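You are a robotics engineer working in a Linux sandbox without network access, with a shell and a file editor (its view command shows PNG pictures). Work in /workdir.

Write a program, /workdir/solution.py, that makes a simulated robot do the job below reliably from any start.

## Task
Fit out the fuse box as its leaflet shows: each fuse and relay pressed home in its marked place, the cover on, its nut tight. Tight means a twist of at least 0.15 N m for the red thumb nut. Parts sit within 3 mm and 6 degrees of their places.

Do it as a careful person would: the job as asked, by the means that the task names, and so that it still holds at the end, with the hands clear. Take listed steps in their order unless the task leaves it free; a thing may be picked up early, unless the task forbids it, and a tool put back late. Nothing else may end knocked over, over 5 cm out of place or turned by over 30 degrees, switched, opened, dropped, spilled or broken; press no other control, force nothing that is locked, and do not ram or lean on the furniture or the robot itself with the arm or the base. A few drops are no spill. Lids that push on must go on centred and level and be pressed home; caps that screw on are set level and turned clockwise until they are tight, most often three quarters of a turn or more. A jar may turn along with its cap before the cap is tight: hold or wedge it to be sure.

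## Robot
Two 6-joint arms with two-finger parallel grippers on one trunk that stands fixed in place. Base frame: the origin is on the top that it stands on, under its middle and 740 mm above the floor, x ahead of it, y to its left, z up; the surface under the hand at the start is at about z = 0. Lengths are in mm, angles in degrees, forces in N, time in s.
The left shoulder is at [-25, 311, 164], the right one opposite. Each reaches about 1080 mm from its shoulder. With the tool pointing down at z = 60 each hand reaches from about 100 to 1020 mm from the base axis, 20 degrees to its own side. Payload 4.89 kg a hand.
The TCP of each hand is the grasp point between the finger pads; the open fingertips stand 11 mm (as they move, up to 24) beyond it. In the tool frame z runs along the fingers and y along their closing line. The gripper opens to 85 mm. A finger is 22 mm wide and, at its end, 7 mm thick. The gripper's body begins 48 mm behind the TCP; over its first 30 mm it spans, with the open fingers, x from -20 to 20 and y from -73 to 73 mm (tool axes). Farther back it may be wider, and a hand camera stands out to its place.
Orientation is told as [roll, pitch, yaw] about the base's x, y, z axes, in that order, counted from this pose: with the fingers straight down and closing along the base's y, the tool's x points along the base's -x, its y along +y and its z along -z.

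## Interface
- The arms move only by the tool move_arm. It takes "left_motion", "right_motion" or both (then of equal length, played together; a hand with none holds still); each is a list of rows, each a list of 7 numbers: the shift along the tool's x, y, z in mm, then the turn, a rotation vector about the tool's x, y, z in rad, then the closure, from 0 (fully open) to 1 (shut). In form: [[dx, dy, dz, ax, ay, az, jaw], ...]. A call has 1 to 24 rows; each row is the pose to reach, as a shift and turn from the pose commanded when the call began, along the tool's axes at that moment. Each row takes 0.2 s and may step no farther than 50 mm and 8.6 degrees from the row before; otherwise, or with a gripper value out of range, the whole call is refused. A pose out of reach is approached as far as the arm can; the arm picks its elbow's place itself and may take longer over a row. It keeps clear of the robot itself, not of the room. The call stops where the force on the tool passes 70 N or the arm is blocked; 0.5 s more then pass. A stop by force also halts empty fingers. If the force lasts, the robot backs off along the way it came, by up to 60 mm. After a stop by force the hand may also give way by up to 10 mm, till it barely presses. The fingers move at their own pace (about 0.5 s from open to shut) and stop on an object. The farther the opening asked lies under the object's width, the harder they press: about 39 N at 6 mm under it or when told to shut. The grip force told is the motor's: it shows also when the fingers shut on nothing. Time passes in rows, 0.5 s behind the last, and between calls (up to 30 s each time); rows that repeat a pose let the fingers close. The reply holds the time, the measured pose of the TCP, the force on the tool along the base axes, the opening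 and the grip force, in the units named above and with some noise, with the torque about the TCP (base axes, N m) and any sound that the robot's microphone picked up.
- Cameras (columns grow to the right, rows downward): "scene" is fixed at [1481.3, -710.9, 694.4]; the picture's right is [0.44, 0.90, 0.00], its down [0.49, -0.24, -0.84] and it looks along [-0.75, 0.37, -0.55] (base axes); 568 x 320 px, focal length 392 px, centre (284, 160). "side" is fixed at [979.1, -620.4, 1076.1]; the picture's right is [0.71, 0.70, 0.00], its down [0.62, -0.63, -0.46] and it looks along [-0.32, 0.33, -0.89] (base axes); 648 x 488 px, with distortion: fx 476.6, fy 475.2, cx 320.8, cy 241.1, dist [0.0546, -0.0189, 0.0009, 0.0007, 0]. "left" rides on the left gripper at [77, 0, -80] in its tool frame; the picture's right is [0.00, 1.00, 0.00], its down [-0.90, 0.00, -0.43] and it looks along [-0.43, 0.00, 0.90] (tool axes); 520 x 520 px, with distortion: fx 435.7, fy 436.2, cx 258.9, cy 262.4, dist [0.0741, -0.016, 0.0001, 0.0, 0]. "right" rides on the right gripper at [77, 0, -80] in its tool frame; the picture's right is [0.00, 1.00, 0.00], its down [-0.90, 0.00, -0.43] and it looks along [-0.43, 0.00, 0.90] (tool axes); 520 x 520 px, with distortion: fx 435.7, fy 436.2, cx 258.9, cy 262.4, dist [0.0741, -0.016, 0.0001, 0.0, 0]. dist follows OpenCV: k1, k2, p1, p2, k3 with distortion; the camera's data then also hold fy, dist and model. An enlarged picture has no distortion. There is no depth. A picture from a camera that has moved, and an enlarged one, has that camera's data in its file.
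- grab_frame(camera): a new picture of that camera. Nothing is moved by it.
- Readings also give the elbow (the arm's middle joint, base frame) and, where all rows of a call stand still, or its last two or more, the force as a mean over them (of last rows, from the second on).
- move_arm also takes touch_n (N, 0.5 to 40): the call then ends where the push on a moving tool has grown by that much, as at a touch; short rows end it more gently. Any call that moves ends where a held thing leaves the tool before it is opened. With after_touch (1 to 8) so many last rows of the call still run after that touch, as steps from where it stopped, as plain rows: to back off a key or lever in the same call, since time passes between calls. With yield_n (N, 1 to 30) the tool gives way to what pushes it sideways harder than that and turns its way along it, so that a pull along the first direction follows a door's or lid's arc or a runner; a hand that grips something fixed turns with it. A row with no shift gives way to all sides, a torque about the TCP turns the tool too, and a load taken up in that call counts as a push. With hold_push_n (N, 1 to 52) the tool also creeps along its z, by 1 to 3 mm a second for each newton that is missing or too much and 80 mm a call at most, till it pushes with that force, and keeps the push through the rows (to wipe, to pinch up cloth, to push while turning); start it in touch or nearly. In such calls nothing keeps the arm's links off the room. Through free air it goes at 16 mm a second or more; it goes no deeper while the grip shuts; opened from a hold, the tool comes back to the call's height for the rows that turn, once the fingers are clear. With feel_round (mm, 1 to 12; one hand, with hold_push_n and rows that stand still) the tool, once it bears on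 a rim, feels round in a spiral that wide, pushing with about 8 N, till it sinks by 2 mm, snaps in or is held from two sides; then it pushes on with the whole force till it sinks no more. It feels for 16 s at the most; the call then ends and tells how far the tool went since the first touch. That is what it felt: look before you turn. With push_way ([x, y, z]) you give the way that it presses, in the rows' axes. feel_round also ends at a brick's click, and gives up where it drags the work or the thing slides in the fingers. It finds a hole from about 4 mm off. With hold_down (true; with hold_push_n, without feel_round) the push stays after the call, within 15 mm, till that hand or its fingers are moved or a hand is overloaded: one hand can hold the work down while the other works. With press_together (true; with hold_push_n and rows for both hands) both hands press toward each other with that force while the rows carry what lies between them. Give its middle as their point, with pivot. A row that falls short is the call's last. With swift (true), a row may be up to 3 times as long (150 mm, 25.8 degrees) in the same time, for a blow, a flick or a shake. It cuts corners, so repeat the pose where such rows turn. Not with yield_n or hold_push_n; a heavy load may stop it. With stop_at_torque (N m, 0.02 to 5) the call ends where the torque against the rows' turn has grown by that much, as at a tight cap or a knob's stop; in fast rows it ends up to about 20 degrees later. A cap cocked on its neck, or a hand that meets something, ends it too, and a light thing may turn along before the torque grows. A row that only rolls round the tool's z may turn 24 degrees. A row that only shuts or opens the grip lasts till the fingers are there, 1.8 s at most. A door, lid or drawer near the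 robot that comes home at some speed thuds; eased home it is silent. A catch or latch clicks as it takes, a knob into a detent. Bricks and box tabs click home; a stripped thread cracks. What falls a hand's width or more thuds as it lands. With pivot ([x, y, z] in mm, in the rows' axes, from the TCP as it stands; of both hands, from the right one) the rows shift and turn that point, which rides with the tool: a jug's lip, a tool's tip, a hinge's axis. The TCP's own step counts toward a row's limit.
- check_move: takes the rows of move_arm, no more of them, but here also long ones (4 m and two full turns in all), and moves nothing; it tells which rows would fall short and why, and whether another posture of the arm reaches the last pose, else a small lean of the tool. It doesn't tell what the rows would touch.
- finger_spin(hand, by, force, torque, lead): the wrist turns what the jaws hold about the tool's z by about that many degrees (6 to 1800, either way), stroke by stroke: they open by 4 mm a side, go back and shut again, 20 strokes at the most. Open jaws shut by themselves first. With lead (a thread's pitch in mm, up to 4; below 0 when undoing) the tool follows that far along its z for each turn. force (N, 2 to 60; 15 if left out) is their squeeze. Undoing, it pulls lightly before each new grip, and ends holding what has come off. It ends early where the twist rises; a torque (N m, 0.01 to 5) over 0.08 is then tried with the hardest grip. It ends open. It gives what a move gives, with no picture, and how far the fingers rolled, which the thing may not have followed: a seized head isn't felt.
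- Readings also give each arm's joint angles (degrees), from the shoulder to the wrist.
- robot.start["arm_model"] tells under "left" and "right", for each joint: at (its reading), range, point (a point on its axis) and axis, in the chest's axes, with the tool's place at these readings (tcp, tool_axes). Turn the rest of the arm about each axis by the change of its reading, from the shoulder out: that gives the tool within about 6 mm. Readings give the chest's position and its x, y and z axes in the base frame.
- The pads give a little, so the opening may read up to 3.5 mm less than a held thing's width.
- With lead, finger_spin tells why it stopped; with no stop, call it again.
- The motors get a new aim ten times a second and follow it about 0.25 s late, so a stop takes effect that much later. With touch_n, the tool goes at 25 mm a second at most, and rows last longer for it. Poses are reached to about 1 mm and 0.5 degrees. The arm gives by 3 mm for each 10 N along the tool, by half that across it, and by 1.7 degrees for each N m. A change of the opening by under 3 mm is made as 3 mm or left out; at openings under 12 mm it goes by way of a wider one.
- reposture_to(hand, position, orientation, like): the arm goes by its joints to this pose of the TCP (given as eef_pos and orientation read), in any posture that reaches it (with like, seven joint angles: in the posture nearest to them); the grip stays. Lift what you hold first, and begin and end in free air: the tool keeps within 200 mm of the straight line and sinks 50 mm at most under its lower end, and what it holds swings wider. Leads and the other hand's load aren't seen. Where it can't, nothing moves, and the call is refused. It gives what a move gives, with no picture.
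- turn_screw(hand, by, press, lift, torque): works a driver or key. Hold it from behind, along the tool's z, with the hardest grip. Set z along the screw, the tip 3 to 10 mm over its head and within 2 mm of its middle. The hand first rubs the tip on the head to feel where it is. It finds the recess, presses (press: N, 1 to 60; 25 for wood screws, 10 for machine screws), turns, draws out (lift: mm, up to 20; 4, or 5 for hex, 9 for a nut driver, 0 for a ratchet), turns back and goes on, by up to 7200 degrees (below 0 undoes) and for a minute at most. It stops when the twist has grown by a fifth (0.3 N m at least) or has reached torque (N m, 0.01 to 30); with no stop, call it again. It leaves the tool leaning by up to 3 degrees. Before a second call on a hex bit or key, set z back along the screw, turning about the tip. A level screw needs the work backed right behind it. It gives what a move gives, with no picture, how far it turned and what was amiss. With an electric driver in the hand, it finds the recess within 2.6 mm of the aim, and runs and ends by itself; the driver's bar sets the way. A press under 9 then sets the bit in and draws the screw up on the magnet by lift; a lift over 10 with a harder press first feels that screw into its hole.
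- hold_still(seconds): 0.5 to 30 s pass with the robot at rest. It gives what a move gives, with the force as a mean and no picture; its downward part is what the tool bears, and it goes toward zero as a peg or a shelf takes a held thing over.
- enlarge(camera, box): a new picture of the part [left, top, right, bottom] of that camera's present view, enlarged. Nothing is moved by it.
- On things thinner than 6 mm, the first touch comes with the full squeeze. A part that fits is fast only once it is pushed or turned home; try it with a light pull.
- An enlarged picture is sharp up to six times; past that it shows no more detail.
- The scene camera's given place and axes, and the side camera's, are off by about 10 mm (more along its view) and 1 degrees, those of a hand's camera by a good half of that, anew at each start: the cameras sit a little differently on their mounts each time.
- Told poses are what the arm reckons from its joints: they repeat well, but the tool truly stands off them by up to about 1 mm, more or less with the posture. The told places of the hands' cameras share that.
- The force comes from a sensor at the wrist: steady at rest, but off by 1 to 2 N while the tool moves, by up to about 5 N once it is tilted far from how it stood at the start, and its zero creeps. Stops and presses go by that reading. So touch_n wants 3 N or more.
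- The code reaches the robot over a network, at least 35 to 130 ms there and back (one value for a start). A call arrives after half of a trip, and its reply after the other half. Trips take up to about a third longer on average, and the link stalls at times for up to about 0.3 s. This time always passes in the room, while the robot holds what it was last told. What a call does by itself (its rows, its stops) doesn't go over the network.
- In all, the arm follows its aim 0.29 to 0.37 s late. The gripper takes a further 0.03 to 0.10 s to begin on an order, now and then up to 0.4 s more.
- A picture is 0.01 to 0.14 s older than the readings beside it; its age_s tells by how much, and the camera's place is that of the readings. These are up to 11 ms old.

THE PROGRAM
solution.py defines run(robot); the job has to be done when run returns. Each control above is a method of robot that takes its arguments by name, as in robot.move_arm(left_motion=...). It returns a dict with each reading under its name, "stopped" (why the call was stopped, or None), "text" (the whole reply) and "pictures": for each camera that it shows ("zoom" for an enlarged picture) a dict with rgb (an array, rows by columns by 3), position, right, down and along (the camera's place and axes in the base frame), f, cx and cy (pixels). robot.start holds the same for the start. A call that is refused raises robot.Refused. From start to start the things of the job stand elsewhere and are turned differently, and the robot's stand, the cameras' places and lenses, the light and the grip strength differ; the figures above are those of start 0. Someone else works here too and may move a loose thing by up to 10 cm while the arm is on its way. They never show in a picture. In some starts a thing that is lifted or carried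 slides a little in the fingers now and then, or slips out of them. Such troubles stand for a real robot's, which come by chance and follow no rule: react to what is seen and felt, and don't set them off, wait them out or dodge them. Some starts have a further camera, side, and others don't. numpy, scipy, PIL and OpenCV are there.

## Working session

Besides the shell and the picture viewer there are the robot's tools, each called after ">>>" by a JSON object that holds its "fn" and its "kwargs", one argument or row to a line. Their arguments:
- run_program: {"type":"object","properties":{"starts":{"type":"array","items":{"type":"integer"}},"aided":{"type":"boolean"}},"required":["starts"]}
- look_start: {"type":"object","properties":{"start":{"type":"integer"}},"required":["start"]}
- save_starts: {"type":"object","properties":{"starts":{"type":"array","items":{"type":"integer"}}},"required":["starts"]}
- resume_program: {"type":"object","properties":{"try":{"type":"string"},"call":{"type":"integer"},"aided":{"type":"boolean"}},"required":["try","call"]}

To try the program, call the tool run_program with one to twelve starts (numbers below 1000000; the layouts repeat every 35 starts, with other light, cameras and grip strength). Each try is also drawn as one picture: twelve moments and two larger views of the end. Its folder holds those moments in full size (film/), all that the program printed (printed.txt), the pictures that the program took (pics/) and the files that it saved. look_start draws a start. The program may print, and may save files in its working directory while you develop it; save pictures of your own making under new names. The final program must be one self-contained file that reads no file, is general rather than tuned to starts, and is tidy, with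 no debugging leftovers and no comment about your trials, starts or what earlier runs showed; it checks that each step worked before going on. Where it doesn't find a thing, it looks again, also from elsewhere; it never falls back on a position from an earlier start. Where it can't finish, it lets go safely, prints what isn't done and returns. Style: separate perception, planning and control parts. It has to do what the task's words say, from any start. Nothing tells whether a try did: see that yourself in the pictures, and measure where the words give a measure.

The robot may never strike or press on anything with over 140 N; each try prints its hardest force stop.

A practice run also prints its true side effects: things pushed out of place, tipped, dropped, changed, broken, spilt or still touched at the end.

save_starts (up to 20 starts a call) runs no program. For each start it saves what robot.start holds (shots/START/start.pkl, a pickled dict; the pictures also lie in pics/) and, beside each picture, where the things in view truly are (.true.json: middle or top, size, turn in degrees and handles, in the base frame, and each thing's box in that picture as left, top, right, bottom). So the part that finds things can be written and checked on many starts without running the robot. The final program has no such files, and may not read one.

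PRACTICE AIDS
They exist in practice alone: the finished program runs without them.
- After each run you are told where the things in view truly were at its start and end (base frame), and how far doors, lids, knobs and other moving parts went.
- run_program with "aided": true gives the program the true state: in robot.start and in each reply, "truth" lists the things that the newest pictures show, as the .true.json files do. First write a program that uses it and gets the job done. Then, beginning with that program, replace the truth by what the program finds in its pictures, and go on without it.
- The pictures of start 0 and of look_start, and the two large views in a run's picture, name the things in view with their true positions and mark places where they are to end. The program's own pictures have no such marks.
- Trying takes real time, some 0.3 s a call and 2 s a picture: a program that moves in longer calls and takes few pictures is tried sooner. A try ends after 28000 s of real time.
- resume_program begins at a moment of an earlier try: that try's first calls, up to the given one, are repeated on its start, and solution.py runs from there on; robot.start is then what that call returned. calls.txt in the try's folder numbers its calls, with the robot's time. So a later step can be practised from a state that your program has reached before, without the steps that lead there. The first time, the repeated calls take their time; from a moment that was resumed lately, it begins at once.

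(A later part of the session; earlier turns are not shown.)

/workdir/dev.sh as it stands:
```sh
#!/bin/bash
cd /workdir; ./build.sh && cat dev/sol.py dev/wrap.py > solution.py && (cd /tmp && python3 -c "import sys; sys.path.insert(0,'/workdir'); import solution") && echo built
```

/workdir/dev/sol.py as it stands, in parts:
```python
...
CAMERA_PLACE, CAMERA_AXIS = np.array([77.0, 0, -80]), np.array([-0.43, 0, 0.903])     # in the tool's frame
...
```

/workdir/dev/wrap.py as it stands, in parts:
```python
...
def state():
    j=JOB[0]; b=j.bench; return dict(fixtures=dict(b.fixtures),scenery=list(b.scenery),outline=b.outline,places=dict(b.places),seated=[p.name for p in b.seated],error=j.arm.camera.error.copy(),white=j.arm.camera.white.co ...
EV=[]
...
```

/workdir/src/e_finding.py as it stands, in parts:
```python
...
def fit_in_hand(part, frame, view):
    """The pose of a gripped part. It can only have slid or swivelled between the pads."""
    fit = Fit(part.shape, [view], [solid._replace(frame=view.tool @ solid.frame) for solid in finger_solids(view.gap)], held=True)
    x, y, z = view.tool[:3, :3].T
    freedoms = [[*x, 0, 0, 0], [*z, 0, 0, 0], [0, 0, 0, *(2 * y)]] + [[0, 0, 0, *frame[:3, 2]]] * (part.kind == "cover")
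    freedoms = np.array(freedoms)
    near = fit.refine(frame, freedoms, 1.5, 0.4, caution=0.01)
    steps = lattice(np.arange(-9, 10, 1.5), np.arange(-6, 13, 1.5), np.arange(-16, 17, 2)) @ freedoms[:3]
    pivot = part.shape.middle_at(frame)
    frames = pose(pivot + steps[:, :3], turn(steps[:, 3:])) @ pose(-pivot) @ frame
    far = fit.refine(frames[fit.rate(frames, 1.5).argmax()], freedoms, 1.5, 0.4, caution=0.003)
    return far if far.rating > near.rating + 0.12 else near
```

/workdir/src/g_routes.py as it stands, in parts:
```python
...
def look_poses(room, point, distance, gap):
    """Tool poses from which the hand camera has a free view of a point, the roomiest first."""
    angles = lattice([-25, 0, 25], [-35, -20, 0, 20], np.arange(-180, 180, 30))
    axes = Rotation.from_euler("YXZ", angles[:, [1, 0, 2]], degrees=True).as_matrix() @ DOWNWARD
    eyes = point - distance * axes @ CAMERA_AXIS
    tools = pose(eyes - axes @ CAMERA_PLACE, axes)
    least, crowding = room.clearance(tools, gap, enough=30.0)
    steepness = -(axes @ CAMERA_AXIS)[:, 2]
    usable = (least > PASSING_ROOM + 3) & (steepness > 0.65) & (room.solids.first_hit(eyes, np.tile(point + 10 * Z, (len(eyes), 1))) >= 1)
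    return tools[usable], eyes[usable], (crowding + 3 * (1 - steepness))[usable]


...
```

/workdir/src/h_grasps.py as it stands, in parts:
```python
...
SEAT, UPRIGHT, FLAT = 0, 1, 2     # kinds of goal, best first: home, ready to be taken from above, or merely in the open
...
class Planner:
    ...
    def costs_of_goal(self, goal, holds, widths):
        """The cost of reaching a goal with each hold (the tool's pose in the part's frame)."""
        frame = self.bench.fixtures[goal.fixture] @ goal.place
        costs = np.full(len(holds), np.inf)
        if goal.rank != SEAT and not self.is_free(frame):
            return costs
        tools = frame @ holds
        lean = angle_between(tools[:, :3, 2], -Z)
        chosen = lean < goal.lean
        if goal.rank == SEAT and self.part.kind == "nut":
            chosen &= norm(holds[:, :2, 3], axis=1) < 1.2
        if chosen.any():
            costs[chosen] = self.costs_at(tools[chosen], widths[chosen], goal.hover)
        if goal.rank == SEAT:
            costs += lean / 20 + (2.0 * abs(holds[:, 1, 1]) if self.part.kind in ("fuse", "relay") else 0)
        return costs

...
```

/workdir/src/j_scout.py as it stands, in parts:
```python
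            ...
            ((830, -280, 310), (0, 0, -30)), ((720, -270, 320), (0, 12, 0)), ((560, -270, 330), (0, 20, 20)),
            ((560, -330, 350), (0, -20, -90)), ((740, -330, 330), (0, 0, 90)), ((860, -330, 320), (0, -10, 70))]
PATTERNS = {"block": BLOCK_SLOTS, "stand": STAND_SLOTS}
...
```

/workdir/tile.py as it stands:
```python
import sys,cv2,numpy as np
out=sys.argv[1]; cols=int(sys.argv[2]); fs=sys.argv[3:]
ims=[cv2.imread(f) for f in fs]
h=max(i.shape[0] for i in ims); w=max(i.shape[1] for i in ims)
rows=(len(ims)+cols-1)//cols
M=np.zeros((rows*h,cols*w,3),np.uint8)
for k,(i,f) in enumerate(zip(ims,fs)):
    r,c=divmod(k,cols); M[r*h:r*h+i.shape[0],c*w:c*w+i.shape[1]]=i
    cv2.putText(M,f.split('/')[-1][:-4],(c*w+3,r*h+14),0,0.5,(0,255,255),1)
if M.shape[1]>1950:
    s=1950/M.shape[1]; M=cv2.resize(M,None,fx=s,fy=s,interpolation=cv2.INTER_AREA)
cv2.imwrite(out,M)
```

```bash
cd /workdir && head -60 runs/013_start0/trace.txt | cut -c1-420; ls runs/013_start0/pics | head -40; sed -i 's/scenery=list(b.scenery)/scenery=[tuple(o) for o in b.scenery]/' dev/wrap.py
```

```text
    #1 move_a {} [418.4, -439.6, 265.9] [0.0, 0.1, 0.0] F [0.0, -0.1, 0.0] gap 85.3  
    #4 picture 0
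    #6 picture 1
    #8 picture 2
    #10 picture 3
    #12 picture 4
    #14 picture 5
    #16 picture 6
    #19 picture 7
    #21 picture 8
  found red fuse 1.55 [ 557.3 -431.6    4.6] err [ 1.2 -1.5  0.6] yaw 0.2 tilt 90.0/88
  found blue fuse 1.54 [ 492.5 -427.4    4.6] err [ 1.1 -1.8  0.6] yaw 0.2 tilt 90.0/88
  found green fuse 1.53 [ 681.8 -455.6    4.6] err [ 1.7 -1.1  0.6] yaw 1.0 tilt 90.0/88
  found white fuse 1.49 [ 876.6 -426.2    4.6] err [ 1.3 -1.4  0.6] yaw 0.1 tilt 90.0/88
  found thumb nut 1.47 [1001.4 -431.1    8.5] err [ 1.4 -1.1 -0.5] yaw 23.6 tilt 0.0/0
  found cover 1.30 [1065.4 -270.2   61. ] err [-0.6 -2.2 -0.5] yaw 0.3 tilt 0.0/0
  found grey relay 1.28 [ 736.5 -447.6   14. ] err [ 1.4 -1.2  0. ] yaw 0.0 tilt 90.0/90
  found orange fuse 1.26 [ 811.1 -454.9    4.6] err [ 1.2 -1.6  0.6] yaw 0.1 tilt 90.0/88
  found black relay 1.10 [ 565.3 -212.3   14. ] err [ 1.2 -1.8  0. ] yaw -0.8 tilt 90.0/90
  found yellow fuse 0.85 [ 510.3 -316.6    4.6] err [ 1.6 -1.5  0.6] yaw -0.1 tilt 90.0/88
  find 13s missing []
survey 16s cam [ 4.  -3.8 -0.5  0.1  0.2 -0.2] {'block': (array([ 857. , -237.9]), 3.8), 'stand': (array([ 648.6, -316.5]), 0.1)} scenery [(array([906., -34.]), 1, array([210.,  96.])), (array([520.,  34.]), -89, array([210.,  96.])), (array([ 324., -322.]), 90, array([104.,  36.]))] [('model boat leaflet', [519.0, 30.0], -90.0), ('fuse box leaflet', [911.0, -38.0], 1.0)]
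== yellow fuse
 grasp ('lean 45', array([21. ,  0. , 22.6]), 29.000000000000004) 0.3s
    #23 picture 9
  refit 1.21 moved 1.2/0.5 err [ 2.7 -0.8  0.6] yaw 0.5 tilt 90.0/88
    #25 move_a {'touch_n': 4.0} [522.3, -312.0, 25.2] [0.3, 44.9, 18.7] F [-0.3, 0.0, 0.3] gap 36.7  
      TRUTH large yellow fuse [503.0, -317.0, 4.0] -162.0 -> [504.0, -318.0, 4.0] -171.0 88
 goal (1, array([26.5, 20. , 20.5])) 0.1s
    #30 picture 10
  inhand 0.66 shift [ 0.8 -0.   0.5] turn [-0.   0.6 -0. ] err [-1.  -1.7 -0.1] yaw 1.1 tilt 0.7/2 0.2s
  track stand True [ 649.2 -318.1] 0.33 ([648.0, -315.0], 0.0)
  target [ 675.7 -318.8   44. ] from [ 0.1  0.2 14. ]
    #32 move_a {'touch_n': 4.0} [675.8, -318.7, 52.2] [0.2, -45.5, 90.4] F [0.4, 1.1, -0.2] gap 29.2 stopped in row 7 (right hand): the force on the tool changed by as much as was asked; the commanded pose now l 
    #34 move_a {'touch_n': 4.0} [675.5, -317.5, 44.3] [0.2, -45.5, 89.9] F [0.2, 0.9, 0.4] gap 29.2  
 grasp ('lean 0', array([ 0. , -0. , 29.9]), 9.199999999999996) 0.7s
    #39 picture 11
  refit 0.98 moved 2.2/0.2 err [ 0.7 -1.   0. ] yaw 1.5 tilt 0.0/0
    #41 move_a {'touch_n': 4.0} [676.8, -296.2, 48.0] [0.1, -0.3, 0.1] F [0.3, -0.6, -0.3] gap 17.3  
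 goal (0, array([-67.5, -24. ,  34. ])) 0.1s
    #46 picture 12
  inhand 0.67 shift [-4.7 -0.  12.6] turn [ -0.  -29.1   0. ] err [  0.4  -9.3 -11.8] yaw -0.4 tilt 29.0/0 0.2s
  track block True [ 856.1 -237.5] 3.75 ([856.0, -236.0], 4.0)
 goal (1, array([ 26.5, 100. ,  20.5])) 0.1s
    #48 picture 13
  inhand 0.24 shift [0.2 0.  0.3] turn [-0.  -1.6 -0. ] err [  2.3   0.3 -14.7] yaw 0.3 tilt 1.6/29 0.2s
  track stand False [ 649.2 -318.1] 0.33 ([648.0, -315.0], 0.0)
  !! SETBACK the stand isn't where it was
 goal (1, array([ 26.5, 100. ,  20.5])) 0.1s
    #50 picture 14
  inhand 0.20 shift [-0.1  0.  -0.2] turn [ 0.  -0.1 -0. ] err [  1.8   0.  -15.4] yaw 0.2 tilt 0.4/30 0.2s
  track stand True [ 649.3 -315.7] -1.33 ([648.0, -315.0], 0.0)
  target [ 690.6 -216.7   61. ] from [ 0.2 -0.1 14.7]
    #55 move_a {'touch_n': 4.0} [691.1, -217.1, 61.3] [-0.4, 30.7, -1.5] F [-0.4, 0.0, 0.3] gap 9.2  
 grasp ('lean 0', array([ 0. ,  0. , 29.9]), 9.199999999999996) 0.5s
    #60 picture 15
  refit 1.05 moved 1.3/0.6 err [ 1. -1.  0.] yaw 0.3 tilt 0.0/0
    #62 move_a {'touch_n': 4.0} [677.1, -217.5, 48.1] [-0.1, 0.0, -0.8] F [-0.2, 0.0, 0.0] gap 16.7  
 goal (0, array([-67.5, -24. ,  34. ])) 0.1s
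    #67 picture 16
000_left.json
000_left.png
000_right.json
000_right.png
000_scene.json
000_scene.png
000_side.json
000_side.png
005_right.json
005_right.png
007_right.json
007_right.png
009_right.json
009_right.png
012_right.json
012_right.png
014_right.json
014_right.png
016_right.json
016_right.png
019_right.json
019_right.png
023_right.json
023_right.png
025_right.json
025_right.png
028_right.json
028_right.png
037_right.json
037_right.png
048_right.json
048_right.png
057_right.json
057_right.png
059_right.json
059_right.png
062_right.json
062_right.png
074_right.json
074_right.png
```

```bash
cd /workdir && P=runs/013_start0/pics; python3 tile.py v/t.png 3 $P/019_right.png $P/025_right.png $P/028_right.png $P/037_right.png $P/048_right.png $P/057_right.png; ls $P | grep png | sed -n 5,24p | tr '\n' ' '
```

```text
005_right.png 007_right.png 009_right.png 012_right.png 014_right.png 016_right.png 019_right.png 023_right.png 025_right.png 028_right.png 037_right.png 048_right.png 057_right.png 059_right.png 062_right.png 074_right.png 083_right.png 085_right.png 087_right.png 090_right.png 
```

View /workdir/v/t.png

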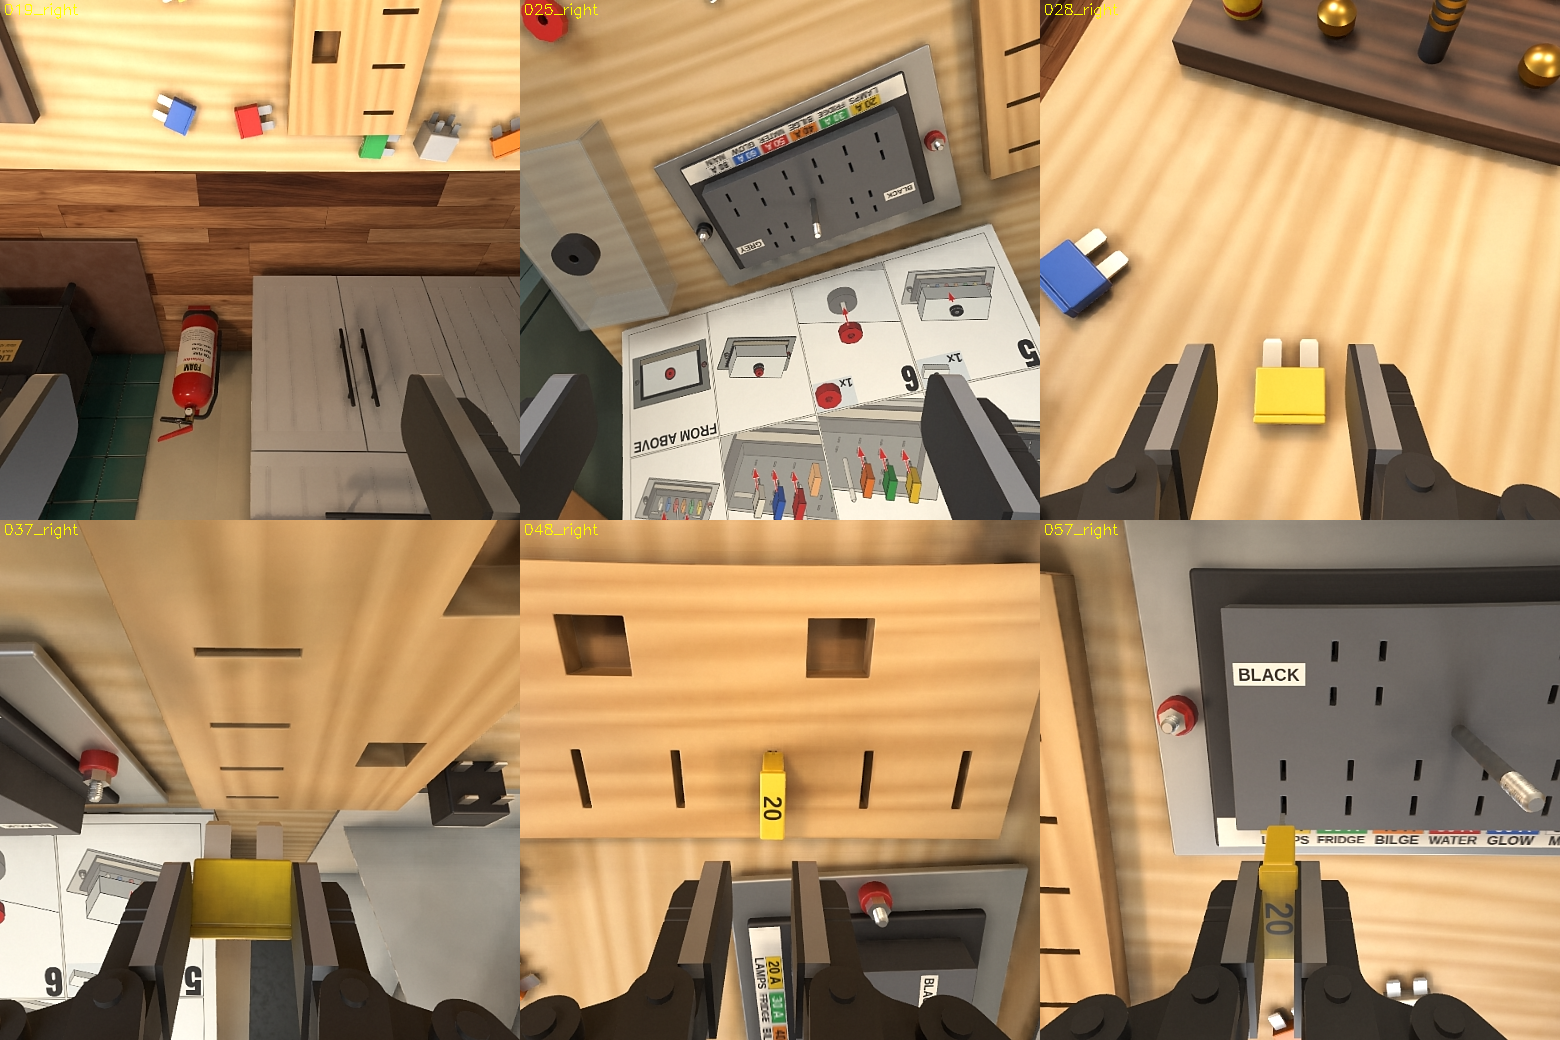

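```bash
cd /workdir && python3 - <<'P'
import re
def sub(p,a,b):
    s=open(p).read(); assert a in s,(p,a); open(p,'w').write(s.replace(a,b))
sub('src/j_scout.py',"((560, -330, 350), (0, -20, -90))","((560, -330, 340), (0, -15, 90))")
sub('src/g_routes.py',"(len(eyes), 1))) >= 1)","(len(eyes), 1))) > 0.94)")
sub('src/e_finding.py',"near.rating + 0.12","near.rating + 9")
sub('src/h_grasps.py','''        if goal.rank == SEAT:
            costs += lean''','''        costs += 3 * np.maximum(0.6 + (tools[:, :3, :3] @ CAMERA_AXIS)[:, 2], 0)          # a flat view shows little
        if goal.rank == SEAT:
            costs += lean''')
P
./dev.sh
```

```text
built
```

>>> {"fn": "run_program", "kwargs": {
  "starts": [0],
  "aided": true
}}

```text
start 0: the program ran to its end; ended at 250 s after 171 calls; force stops 0; side effects: none; picture: runs/014_start0/film.png
truly, at the start (base frame, mm): fuse block middle [856.0, -236.0, 47.0], turned 4.0 degrees; clear fuse cover middle [1066.0, -268.0, 34.0], turned 83.0 degrees; large yellow fuse middle [503.0, -317.0, 4.0], turned -162.0 degrees; large green fuse middle [686.0, -455.0, 4.0], turned -6.0 degrees; large orange fuse middle [807.0, -448.0, 4.0], turned 119.0 degrees; large red fuse middle [562.0, -429.0, 4.0], turned 11.0 degrees; large blue fuse middle [486.0, -423.0, 4.0], turned 154.0 degrees; large white fuse middle [874.0, -419.0, 4.0], turned 102.0 degrees; black relay middle [564.0, -216.0, 14.0], turned -90.0 degrees; grey relay middle [736.0, -441.0, 14.0], turned 80.0 degrees; red thumb nut middle [1000.0, -430.0, 8.0], turned 145.0 degrees; model water can middle [325.0, -403.0, 25.0], turned -90.0 degrees; mushroom vent middle [325.0, -351.0, 20.0], turned -90.0 degrees; model chimney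 middle [325.0, -299.0, 30.0], turned -90.0 degrees; bow board middle [255.0, -403.0, 32.0], turned -90.0 degrees; model boat leaflet middle [519.0, 30.0, 133.0], turned -90.0 degrees
truly, at the end (base frame, mm): fuse block middle [856.0, -236.0, 47.0], turned 4.0 degrees; clear fuse cover middle [1066.0, -268.0, 34.0], turned 83.0 degrees; large yellow fuse middle [503.0, -317.0, 4.0], turned -162.0 degrees; large green fuse middle [686.0, -455.0, 4.0], turned -6.0 degrees; large orange fuse middle [807.0, -448.0, 4.0], turned 119.0 degrees; large red fuse middle [562.0, -429.0, 4.0], turned 11.0 degrees; large blue fuse middle [486.0, -423.0, 4.0], turned 154.0 degrees; large white fuse middle [874.0, -419.0, 4.0], turned 102.0 degrees; black relay middle [564.0, -216.0, 14.0], turned -90.0 degrees; grey relay middle [736.0, -441.0, 14.0], turned 80.0 degrees; red thumb nut middle [1000.0, -430.0, 8.0], turned 145.0 degrees; fuse stand middle [648.0, -315.0, 9.0], turned 0.0 degrees; model boat leaflet middle [519.0, 30.0, 133.0], turned -90.0 degrees; red cabin middle [340.0, 330.0, 21.0], turned -90.0 degrees; model water can middle [325.0, -403.0, 25.0], turned -90.0 degrees
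```

```bash
cd /workdir; ls; wc -l src/*.py; head -120 runs/014_start0/trace.txt
```

```text
build.sh
dev
dev.sh
last.sh
mont.py
pics
runs
shots
solution.py
src
start0
survey.py
survey.txt
tile.py
v
   84 src/a_geometry.py
  187 src/b_shapes.py
  145 src/c_camera.py
  194 src/d_fitting.py
  255 src/e_finding.py
   29 src/f_bench.py
  177 src/g_routes.py
  190 src/h_grasps.py
  115 src/i_control.py
  124 src/j_scout.py
  205 src/k_job.py
 1705 total
    #1 move_a {} [418.4, -439.6, 265.9] [0.0, 0.1, 0.0] F [0.0, -0.1, 0.0] gap 85.3  
    #4 picture 0
    #6 picture 1
    #8 picture 2
    #10 picture 3
    #12 picture 4
    #14 picture 5
    #16 picture 6
    #18 picture 7
    #20 picture 8
  found blue fuse 1.56 [ 492.7 -428.1    4.6] err [ 1.4 -2.2  0.6] yaw -2.5 tilt 90.0/88
  found green fuse 1.52 [ 681.8 -455.6    4.6] err [ 1.8 -1.1  0.6] yaw 1.1 tilt 90.0/88
  found red fuse 1.52 [ 557.7 -432.2    4.6] err [ 1.6 -1.9  0.6] yaw 1.5 tilt 90.0/88
  found white fuse 1.49 [ 876.6 -426.2    4.6] err [ 1.3 -1.3  0.6] yaw 0.4 tilt 90.0/88
  found thumb nut 1.46 [1001.5 -431.1    8.5] err [ 1.5 -1.1 -0.5] yaw 25.9 tilt 0.0/0
  found cover 1.31 [1065.4 -270.1   61. ] err [-0.6 -2.1 -0.5] yaw 0.3 tilt 0.0/0
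  found grey relay 1.27 [ 736.6 -447.6   14. ] err [ 1.5 -1.2  0. ] yaw 0.6 tilt 90.0/90
  found orange fuse 1.24 [ 811.1 -454.9    4.6] err [ 1.2 -1.7  0.6] yaw 0.4 tilt 90.0/88
  found yellow fuse 0.86 [ 510.2 -316.6    4.6] err [ 1.4 -1.4  0.6] yaw 0.1 tilt 90.0/88
  find 16s missing ['black relay']
    #22 picture 9
    #24 picture 10
survey 19s cam [ 5.5 -4.4 -0.6  0.1 -0.  -0.3] {'block': (array([ 856.7, -237.6]), 3.8), 'stand': (array([ 648.6, -316.5]), 0.1)} scenery [(array([522.,  34.]), -90, array([210.,  96.])), (array([ 324., -320.]), 90, array([106.,  36.]))] [('model boat leaflet', [519.0, 30.0], -90.0), ('fuse box leaflet', [911.0, -38.0], 1.0), ('diesel filter leaflet', [890.0, 181.0], 180.0)]
== yellow fuse
 grasp ('lean 22', array([22.4, -0. , 19.7]), 29.000000000000004) 0.3s
    #27 picture 11
  refit 0.58 moved 2.9/0.1 err [ 4.3 -0.6  0.6] yaw -0.0 tilt 90.0/88
    #29 picture 12
    #31 picture 13
  found yellow fuse 1.33 [ 509.6 -316.9    4.6] err [ 0.8 -1.7  0.6] yaw -0.6 tilt 90.0/88
  find 0s missing []
 grasp ('lean 23', array([22.4,  0. , 19.7]), 29.000000000000004) 0.3s
    #33 picture 14
  refit 0.55 moved 3.9/0.3 err [ 4.5 -0.5  0.6] yaw -0.4 tilt 90.0/88
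    #35 picture 15
    #37 picture 16
  found yellow fuse 1.33 [ 509.6 -316.9    4.6] err [ 0.8 -1.7  0.6] yaw -0.5 tilt 90.0/88
  find 0s missing []
 grasp ('lean 23', array([22.4,  0. , 19.7]), 29.000000000000004) 0.3s
    #39 picture 17
  refit 0.55 moved 3.8/0.3 err [ 4.5 -0.5  0.6] yaw -0.2 tilt 90.0/88
    #41 picture 18
    #43 picture 19
  found yellow fuse 1.31 [ 509.5 -317.     4.6] err [ 0.8 -1.8  0.6] yaw -0.5 tilt 90.0/88
  find 0s missing []
 grasp ('lean 23', array([22.4,  0. , 19.7]), 29.000000000000004) 0.4s
    #45 picture 20
  refit 0.52 moved 3.6/0.2 err [ 4.3 -0.6  0.6] yaw -0.3 tilt 90.0/88
    #47 picture 21
    #49 picture 22
  found yellow fuse 1.34 [ 509.6 -316.9    4.6] err [ 0.8 -1.7  0.6] yaw -0.5 tilt 90.0/88
  find 0s missing []
 grasp ('lean 22', array([22.4,  0. , 19.7]), 29.000000000000004) 0.3s
    #51 picture 23
  refit 0.57 moved 3.6/0.4 err [ 4.3 -0.7  0.6] yaw -0.1 tilt 90.0/88
    #53 picture 24
    #55 picture 25
  found yellow fuse 1.34 [ 509.5 -316.9    4.6] err [ 0.8 -1.7  0.6] yaw -0.2 tilt 90.0/88
  find 0s missing []
 grasp ('lean 23', array([22.4,  0. , 19.7]), 29.000000000000004) 0.3s
    #57 picture 26
  refit 0.57 moved 3.8/0.1 err [ 4.4 -0.6  0.6] yaw -0.1 tilt 90.0/88
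    #59 picture 27
    #61 picture 28
  found yellow fuse 1.33 [ 509.6 -317.     4.6] err [ 0.9 -1.8  0.6] yaw -0.6 tilt 90.0/88
  find 0s missing []
 grasp ('lean 23', array([22.4,  0. , 19.7]), 29.000000000000004) 0.4s
    #63 picture 29
  refit 0.56 moved 3.5/0.6 err [ 4.3 -0.8  0.6] yaw -0.0 tilt 90.0/88
    #65 picture 30
    #67 picture 31
  found yellow fuse 1.34 [ 509.4 -316.9    4.6] err [ 0.7 -1.7  0.6] yaw -0.6 tilt 90.0/88
  find 0s missing []
 grasp ('lean 22', array([22.4,  0. , 19.7]), 29.000000000000004) 0.3s
    #69 picture 32
  refit 0.59 moved 3.5/0.3 err [ 4.1 -0.7  0.6] yaw -0.3 tilt 90.0/88
    #71 picture 33
    #73 picture 34
  found yellow fuse 1.33 [ 509.4 -316.7    4.6] err [ 0.7 -1.6  0.6] yaw -0.3 tilt 90.0/88
  find 0s missing []
 grasp ('lean 22', array([22.4,  0. , 19.7]), 29.000000000000004) 0.3s
    #75 picture 35
  refit 0.56 moved 2.9/0.3 err [ 3.5 -0.7  0.6] yaw -0.1 tilt 90.0/88
    #77 picture 36
    #79 picture 37
  found yellow fuse 1.32 [ 509.6 -317.     4.6] err [ 0.9 -1.8  0.6] yaw -0.3 tilt 90.0/88
  find 0s missing []
 grasp ('lean 23', array([22.4, -0. , 19.7]), 29.000000000000004) 0.4s
    #81 picture 38
  refit 0.55 moved 3.5/0.2 err [ 4.2 -0.7  0.6] yaw -0.1 tilt 90.0/88
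    #83 picture 39
    #85 picture 40
  found yellow fuse 1.32 [ 509.5 -316.7    4.6] err [ 0.8 -1.5  0.6] yaw -0.6 tilt 90.0/88
  find 0s missing []
 grasp ('lean 23', array([22.4,  0. , 19.7]), 29.000000000000004) 0.4s
    #87 picture 41
  refit 0.51 moved 3.6/0.3 err [ 4.2 -0.5  0.6] yaw -0.4 tilt 90.0/88
    #89 picture 42
    #91 picture 43
  found yellow fuse 1.33 [ 509.4 -316.9    4.6] err [ 0.7 -1.7  0.6] yaw -0.5 tilt 90.0/88
  find 0s missing []
 grasp ('lean 22', array([22.4,  0. , 19.7]), 29.000000000000004) 0.4s
    #93 picture 44
  refit 0.57 moved 3.9/0.3 err [ 4.4 -0.6  0.6] yaw -0.3 tilt 90.0/88
    #95 picture 45
    #97 picture 46
  found yellow fuse 1.35 [ 509.6 -316.8    4.6] err [ 0.9 -1.6  0.6] yaw -0.6 tilt 90.0/88
  find 0s missing []
 grasp ('lean 23', array([22.4,  0. , 19.7]), 29.000000000000004) 0.4s
    #99 picture 47
  refit 0.54 moved 3.5/0.5 err [ 4.2 -0.5  0.6] yaw -0.2 tilt 90.0/88
    #101 picture 48
    #103 picture 49
  found yellow fuse 1.35 [ 509.5 -317.1    4.6] err [ 0.8 -1.9  0.6] yaw -0.3 tilt 90.0/88
  find 0s missing []
 grasp ('lean 23', array([22.4, -0. , 19.7]), 29.000000000000004) 0.4s
    #105 picture 50
  refit 0.53 moved 3.8/0.1 err [ 4.4 -0.7  0.6] yaw -0.5 tilt 90.0/88
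    #107 picture 51
    #109 picture 52
```

```bash
cd /workdir; cat src/k_job.py src/j_scout.py
```

```text
# ======================================================================
# The job
# ======================================================================

STEPS_A_PART = 24
ALL_RANKS = (SEAT, UPRIGHT, FLAT)


class Job:
    """Brings the parts home one after another, each in as many steps as it takes."""

    def __init__(self, robot):
        self.arm, self.bench = Arm(robot), Bench()
        self.scout = Scout(self.arm, self.bench)
        self.hold = None              # how the part at hand is held, if it is
        self.last_seen = None         # where a part that has been lost sight of last was
        self.missed_grasps = []
        self.missed_goals = []

    def run(self):
        self.arm.park_left_hand()
        self.scout.survey()
        for part in PARTS:
            if part is LID:
                self.scout.track("block", self.scout.look_at(self.bench.fixtures["block"][:3, 3] + 45 * Z, 260, 1))
            if not self.bring_home(part):
                break
        self.withdraw()

    def bring_home(self, part):
        self.last_seen, self.missed_grasps, self.missed_goals = None, [], []
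        for _ in range(STEPS_A_PART):
            try:
                if self.hold is not None:
                    self.deliver(part)
                elif part.name in self.bench.places:
                    self.fetch(part)
                else:
                    self.scout.search(part, self.last_seen)
            except Setback as setback:
                print(f"{part.name}: {setback}")
                self.recover(part)
            if part in self.bench.seated:
                return True
        return False

    def recover(self, part):
        """After a setback: notes whether the part is still in the hand, and gets the hand off whatever it met."""
        if self.hold is not None and self.arm.gap < self.hold.width - 4:
            self.hold, self.last_seen = None, self.arm.tool[:3, 3]
        self.arm.aim = self.arm.tool
        room = Room(self.bench.solids(part))
        if room.clearance(self.arm.tool[None], self.arm.gap, enough=30.0)[0][0] < 30:
            self.arm.shift(35 * Z, step=12)

    def withdraw(self):
        self.scout.go(tool_pose((650, -420, LOOKOUT_HEIGHT), (0, 0, 0)))

    # ---- taking a part up

    def fetch(self, part):
        arm, bench = self.arm, self.bench
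        planner = Planner(bench, part)
        hold = planner.choose_grasp(arm.aim, ALL_RANKS, self.missed_grasps)
        if hold is None:
            return self.slide(part, planner)
        arm.opening = hold.width + PLAY
        self.scout.go(raised(bench.places[part.name] @ hold.tool, PICK_HOVER))
        if not self.scout.confirm(part) or not planner.can_grasp(hold):
            return
        grasp = bench.places[part.name] @ hold.tool
        arm.settle(raised(grasp, PICK_HOVER / 2), 0.7)
        touched = arm.lower(PICK_HOVER / 2)
        if arm.tool[2, 3] > grasp[2, 3] + 3:
            self.miss(part, grasp, "the fingers met something on the way down")
        if touched:
            arm.shift(1.2 * Z)
        arm.grip(0)
        if abs(arm.gap - hold.width) > 3.5:
            arm.grip(hold.width + PLAY)
            self.miss(part, grasp, "the fingers didn't close on it")
        self.hold = hold._replace(tool=hold.tool @ pose((inv(grasp) @ arm.tool)[:3, 3] * (1, 0, 1)))
        del bench.places[part.name]
        arm.shift(20 * Z, step=10)
        arm.travel([glide(arm.aim, raised(grasp, PICK_HOVER))])

    def miss(self, part, grasp, reason):
        self.missed_grasps.append(grasp)
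        self.last_seen = part.shape.middle_at(self.bench.places.pop(part.name))
        raise Setback(reason)

    def slide(self, part, planner):
        """Slides a part that can't be gripped where it is into the open, under the shut fingertips."""
        arm, bench = self.arm, self.bench
        choice = planner.choose_slide()
        if choice is None:
            self.last_seen = part.shape.middle_at(bench.places.pop(part.name))
            raise Setback("there is no room to grip it")
        tool, shift = choice
        hold = inv(bench.places[part.name]) @ tool
        arm.opening = 0
        self.scout.go(raised(tool, PICK_HOVER))
        if not self.scout.confirm(part):
            return
        tool[:3, 3] = (bench.places[part.name] @ hold)[:3, 3]
        arm.travel([glide(arm.aim, raised(tool, 15))])
        arm.lower(22, careful=14)
        path = [arm.aim] * 3 + [pose(share * shift) @ arm.aim for share in spread(0, 1, 4 / norm(shift))]
        arm.follow(path + path[-1:], hold_push_n=5, push_way=(-arm.aim[2, :3]).tolist())
        bench.places[part.name] = pose(shift) @ bench.places[part.name]
        arm.shift(PICK_HOVER * Z, step=20)

    # ---- putting it down

    def deliver(self, part):
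        arm, bench = self.arm, self.bench
        planner = Planner(bench, part)
        ranks = [rank for rank in ALL_RANKS if self.missed_goals.count(rank) < 2]
        goal = planner.choose_goal(arm.aim, self.hold, ranks)
        if goal is None:
            raise Setback("there is nowhere to put it")
        self.scout.go(planner.hover_over(goal, self.hold.tool), planner.load(self.hold.tool))
        if arm.gap < self.hold.width - 4:
            raise Setback("it slipped out of the fingers")
        view = arm.picture()
        sighting = fit_in_hand(part, arm.tool @ inv(self.hold.tool), view)
        self.hold = self.hold._replace(tool=inv(sighting.frame) @ arm.tool)
        if not self.scout.track(goal.fixture, [view], part.shape.at(sighting.frame)):
            raise Setback(f"the {goal.fixture} isn't where it was")
        if not np.isfinite(Planner(bench, part).cost_of_goal(goal, self.hold)):
            return
        place = bench.fixtures[goal.fixture] @ goal.place
        target = place @ self.hold.tool
        arm.settle(raised(target, goal.entry + 5 if part is not LID or goal.rank != SEAT else 85))
        if goal.rank != SEAT:
            self.set_down(target, goal)
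        elif part is LID:
            self.close_cover(target)
        elif part is THUMB_NUT:
            self.screw_on(target)
        else:
            self.plug_in(target, goal)
        self.missed_goals = []
        arm.grip(self.hold.width + PLAY)
        self.hold = None
        if goal.rank == SEAT:
            bench.seated.append(part)
        else:
            bench.places[part.name] = raised(place, -(BLADE_LENGTH - goal.entry if goal.entry else 0))
        arm.shift(25 * Z, step=12)
        arm.shift((min(goal.hover, PICK_HOVER) - 25) * Z)

    def height_over(self, target):
        return self.arm.tool[2, 3] - target[2, 3]

    def set_down(self, target, goal):
        """Puts the part on the stand; blades that land beside their slot feel for it."""
        arm = self.arm
        if not goal.entry:
            arm.lower(8)
            return
        across, along = (self.bench.fixtures["stand"][:3, axis] for axis in (1, 0))
        for side, ahead in ((0, 0), (1.5, 0), (-1.5, 0), (0, 2), (0, -2), (3, 0), (-3, 0)):
            if side or ahead:
                arm.settle(pose(side * across + ahead * along) @ raised(target, goal.entry + 5), 0.6)
            arm.lower(goal.entry + 5, careful=20)
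            if self.height_over(target) < goal.entry / 2:
                return
        self.missed_goals.append(goal.rank)
        raise Setback("its blades didn't find the stand's slot")

    def plug_in(self, target, goal):
        arm = self.arm
        arm.listen()
        arm.lower(goal.entry + 5, careful=20, touch=5.0)
        arm.push_down(24, feel_round=4)
        if "snap" not in arm.listen():
            if self.height_over(target) > 4:
                self.missed_goals.append(goal.rank)
                raise Setback("its blades didn't find their slots")
            print("no snap")

    def close_cover(self, target):
        arm = self.arm
        arm.shift(-50 * Z, step=10)
        arm.lower(37, careful=32)
        if self.height_over(target) > 2:
            arm.push_down(12, feel_round=4)
        arm.push_down(20)
        if self.height_over(target) > 2:
            self.missed_goals.append(SEAT)
            arm.shift(80 * Z, step=10)
            raise Setback("it didn't go down over the block")

    def screw_on(self, target):
        arm = self.arm
        arm.lower(10)
        for _ in range(4):
            if arm.call(arm.robot.finger_spin, hand="right", by=1800, force=20, torque=0.22, lead=1.0):
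                break
        arm.aim, arm.opening = arm.tool, arm.gap


def run(robot):
    Job(robot).run()
# ======================================================================
# Control: looking about
# ======================================================================

WORK_AREA = ((200, -650), (1250, 100))
LOOKOUT_HEIGHT = 330.0
LOOKOUTS = [((560, -400, 330), (0, 25, 0)), ((740, -400, 310), (0, 15, 0)), ((850, -400, 290), (0, 0, 0)),
            ((830, -280, 310), (0, 0, -30)), ((720, -270, 320), (0, 12, 0)), ((560, -270, 330), (0, 20, 20)),
            ((560, -330, 340), (0, -15, 90)), ((740, -330, 330), (0, 0, 90)), ((860, -330, 320), (0, -10, 70))]
PATTERNS = {"block": BLOCK_SLOTS, "stand": STAND_SLOTS}


class Scout:
    """Takes the hand camera to where it can see things, and keeps the bench up to date."""

    def __init__(self, arm, bench):
        self.arm, self.bench = arm, bench

    def go(self, target, load=(), without=None):
        """Takes the hand to a pose by a free route."""
        legs = Room(self.bench.solids(without)).route(self.arm.aim, target, max(self.arm.gap, self.arm.opening), load)
        if legs is None:
            raise Setback("there is no free route")
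        self.arm.travel(legs)

    def overview(self, number=0):
        """Pictures of the whole work area from high up; each round is taken from somewhat different places."""
        lookouts = [tool_pose(place, np.add(angles, (0, 0, (0, 35, -35)[number % 3]))) for place, angles in LOOKOUTS]
        views = []
        for lookout in lookouts:
            if self.bench.outline is None:
                self.arm.travel([glide(self.arm.aim, within_reach(lookout))])
            else:
                try:
                    self.go(within_reach(lookout))
                except Setback:
                    continue
            views.append(self.arm.picture())
        return views

    def look_at(self, point, distance, count=1):
        """Pictures of a point from different sides."""
        tools, eyes, costs = look_poses(Room(self.bench.solids()), point, distance, max(self.arm.gap, self.arm.opening))
        views = []
        while len(views) < count and np.isfinite(costs).any():
            best = np.argmin(costs + wrist_travel(self.arm.aim, tools) / 100)
            costs[best] = np.inf
            try:
                self.go(tools[best])
            except Setback:
                continue
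            views.append(self.arm.picture())
            costs += 3 * ramp(angle_between(unit(eyes - point), unit(eyes[best] - point)), 40, 10)
        return views

    def survey(self):
        """Finds the fixtures, the obstacles and the parts."""
        arm, bench, views = self.arm, self.bench, []
        arm.shift(max(LOOKOUT_HEIGHT - arm.tool[2, 3], 1) * Z)
        for number in range(3):
            views += self.overview(number)
            block = find_block(views, arm.camera)
            stand = None if block is None else find_stand(views)
            if stand is not None:
                break
        else:
            raise Setback("the fuse block or the stand wasn't found")
        bench.fixtures = {"block": block, "stand": stand}
        table = TableMap(views, WORK_AREA)
        bench.outline = table.outline()
        bench.scenery = [solid for frame in table.easels(bench.solids()[1:], SHOULDER) for solid in EASEL.at(frame)]
        self.note(find_parts(PARTS, views, bench, WORK_AREA))
        bench.scenery += table.clutter(bench.solids()[1:])
        views += self.look_at(block[:3, 3] + DECK_TOP * Z, 200, 2)
        bench.fixtures["block"] = calibrate(arm.camera, matches_near(views, BLOCK_SLOTS, block, 8))

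    def note(self, sightings):
        self.bench.places.update({name: sighting.frame for name, sighting in sightings.items()})

    def search(self, part, near=None):
        """Looks for a part, first round the place where it last was, then all over the table."""
        self.bench.places.pop(part.name, None)
        views = []
        if near is not None:
            point = np.array([*near[:2], self.level_at(near)])
            for distance, radius in ((230, 60), (360, 170)):
                views += self.look_at(point, distance * (1.3 if part is LID else 1), 2)
                self.note(find_parts([part], views, self.bench, (point[:2] - radius, point[:2] + radius)))
                if part.name in self.bench.places:
                    return
        for number in range(3):
            views += self.overview(number)
            self.note(find_parts([part], views, self.bench, WORK_AREA))
            if part.name in self.bench.places:
                return
        raise Setback("it is nowhere to be seen")

    def level_at(self, point):
        return min(Solids(self.bench.solids()).height(point[None])[0], 60)

    def confirm(self, part):
        """Looks at the part from where the hand is; searches for it if it isn't as expected."""
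        expected = self.bench.places[part.name]
        view = self.arm.picture()
        sighting = refit_part(part, expected, view, self.bench.solids(part)[1:])
        distance, angle = difference(expected @ part.shape.body.frame, sighting.frame @ part.shape.body.frame)
        if sighting.rating < least_rating(part) or distance > 6 or angle > 15:
            self.search(part, part.shape.middle_at(expected))
            return False
        self.bench.places[part.name] = sighting.frame
        return True

    def track(self, fixture, views, load=()):
        """Brings a fixture's pose up to date from pictures of it; tells whether it was seen where expected."""
        bench = self.bench
        if fixture == "block" and len(bench.seated) >= len(FUSES + RELAYS):
            sighting = AssemblyFit(bench.seated, views, load).refine(bench.fixtures["block"], sliding(1.5, 0.7), 2.0, 0.6)
            if sighting.rating > 0.3:
                bench.fixtures["block"] = sighting.frame
            return sighting.rating > 0.3
        matches = matches_near(views, PATTERNS[fixture], bench.fixtures[fixture], 3)
        if matches:
            bench.fixtures[fixture] = locate_pattern(matches)
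        return bool(matches)
```

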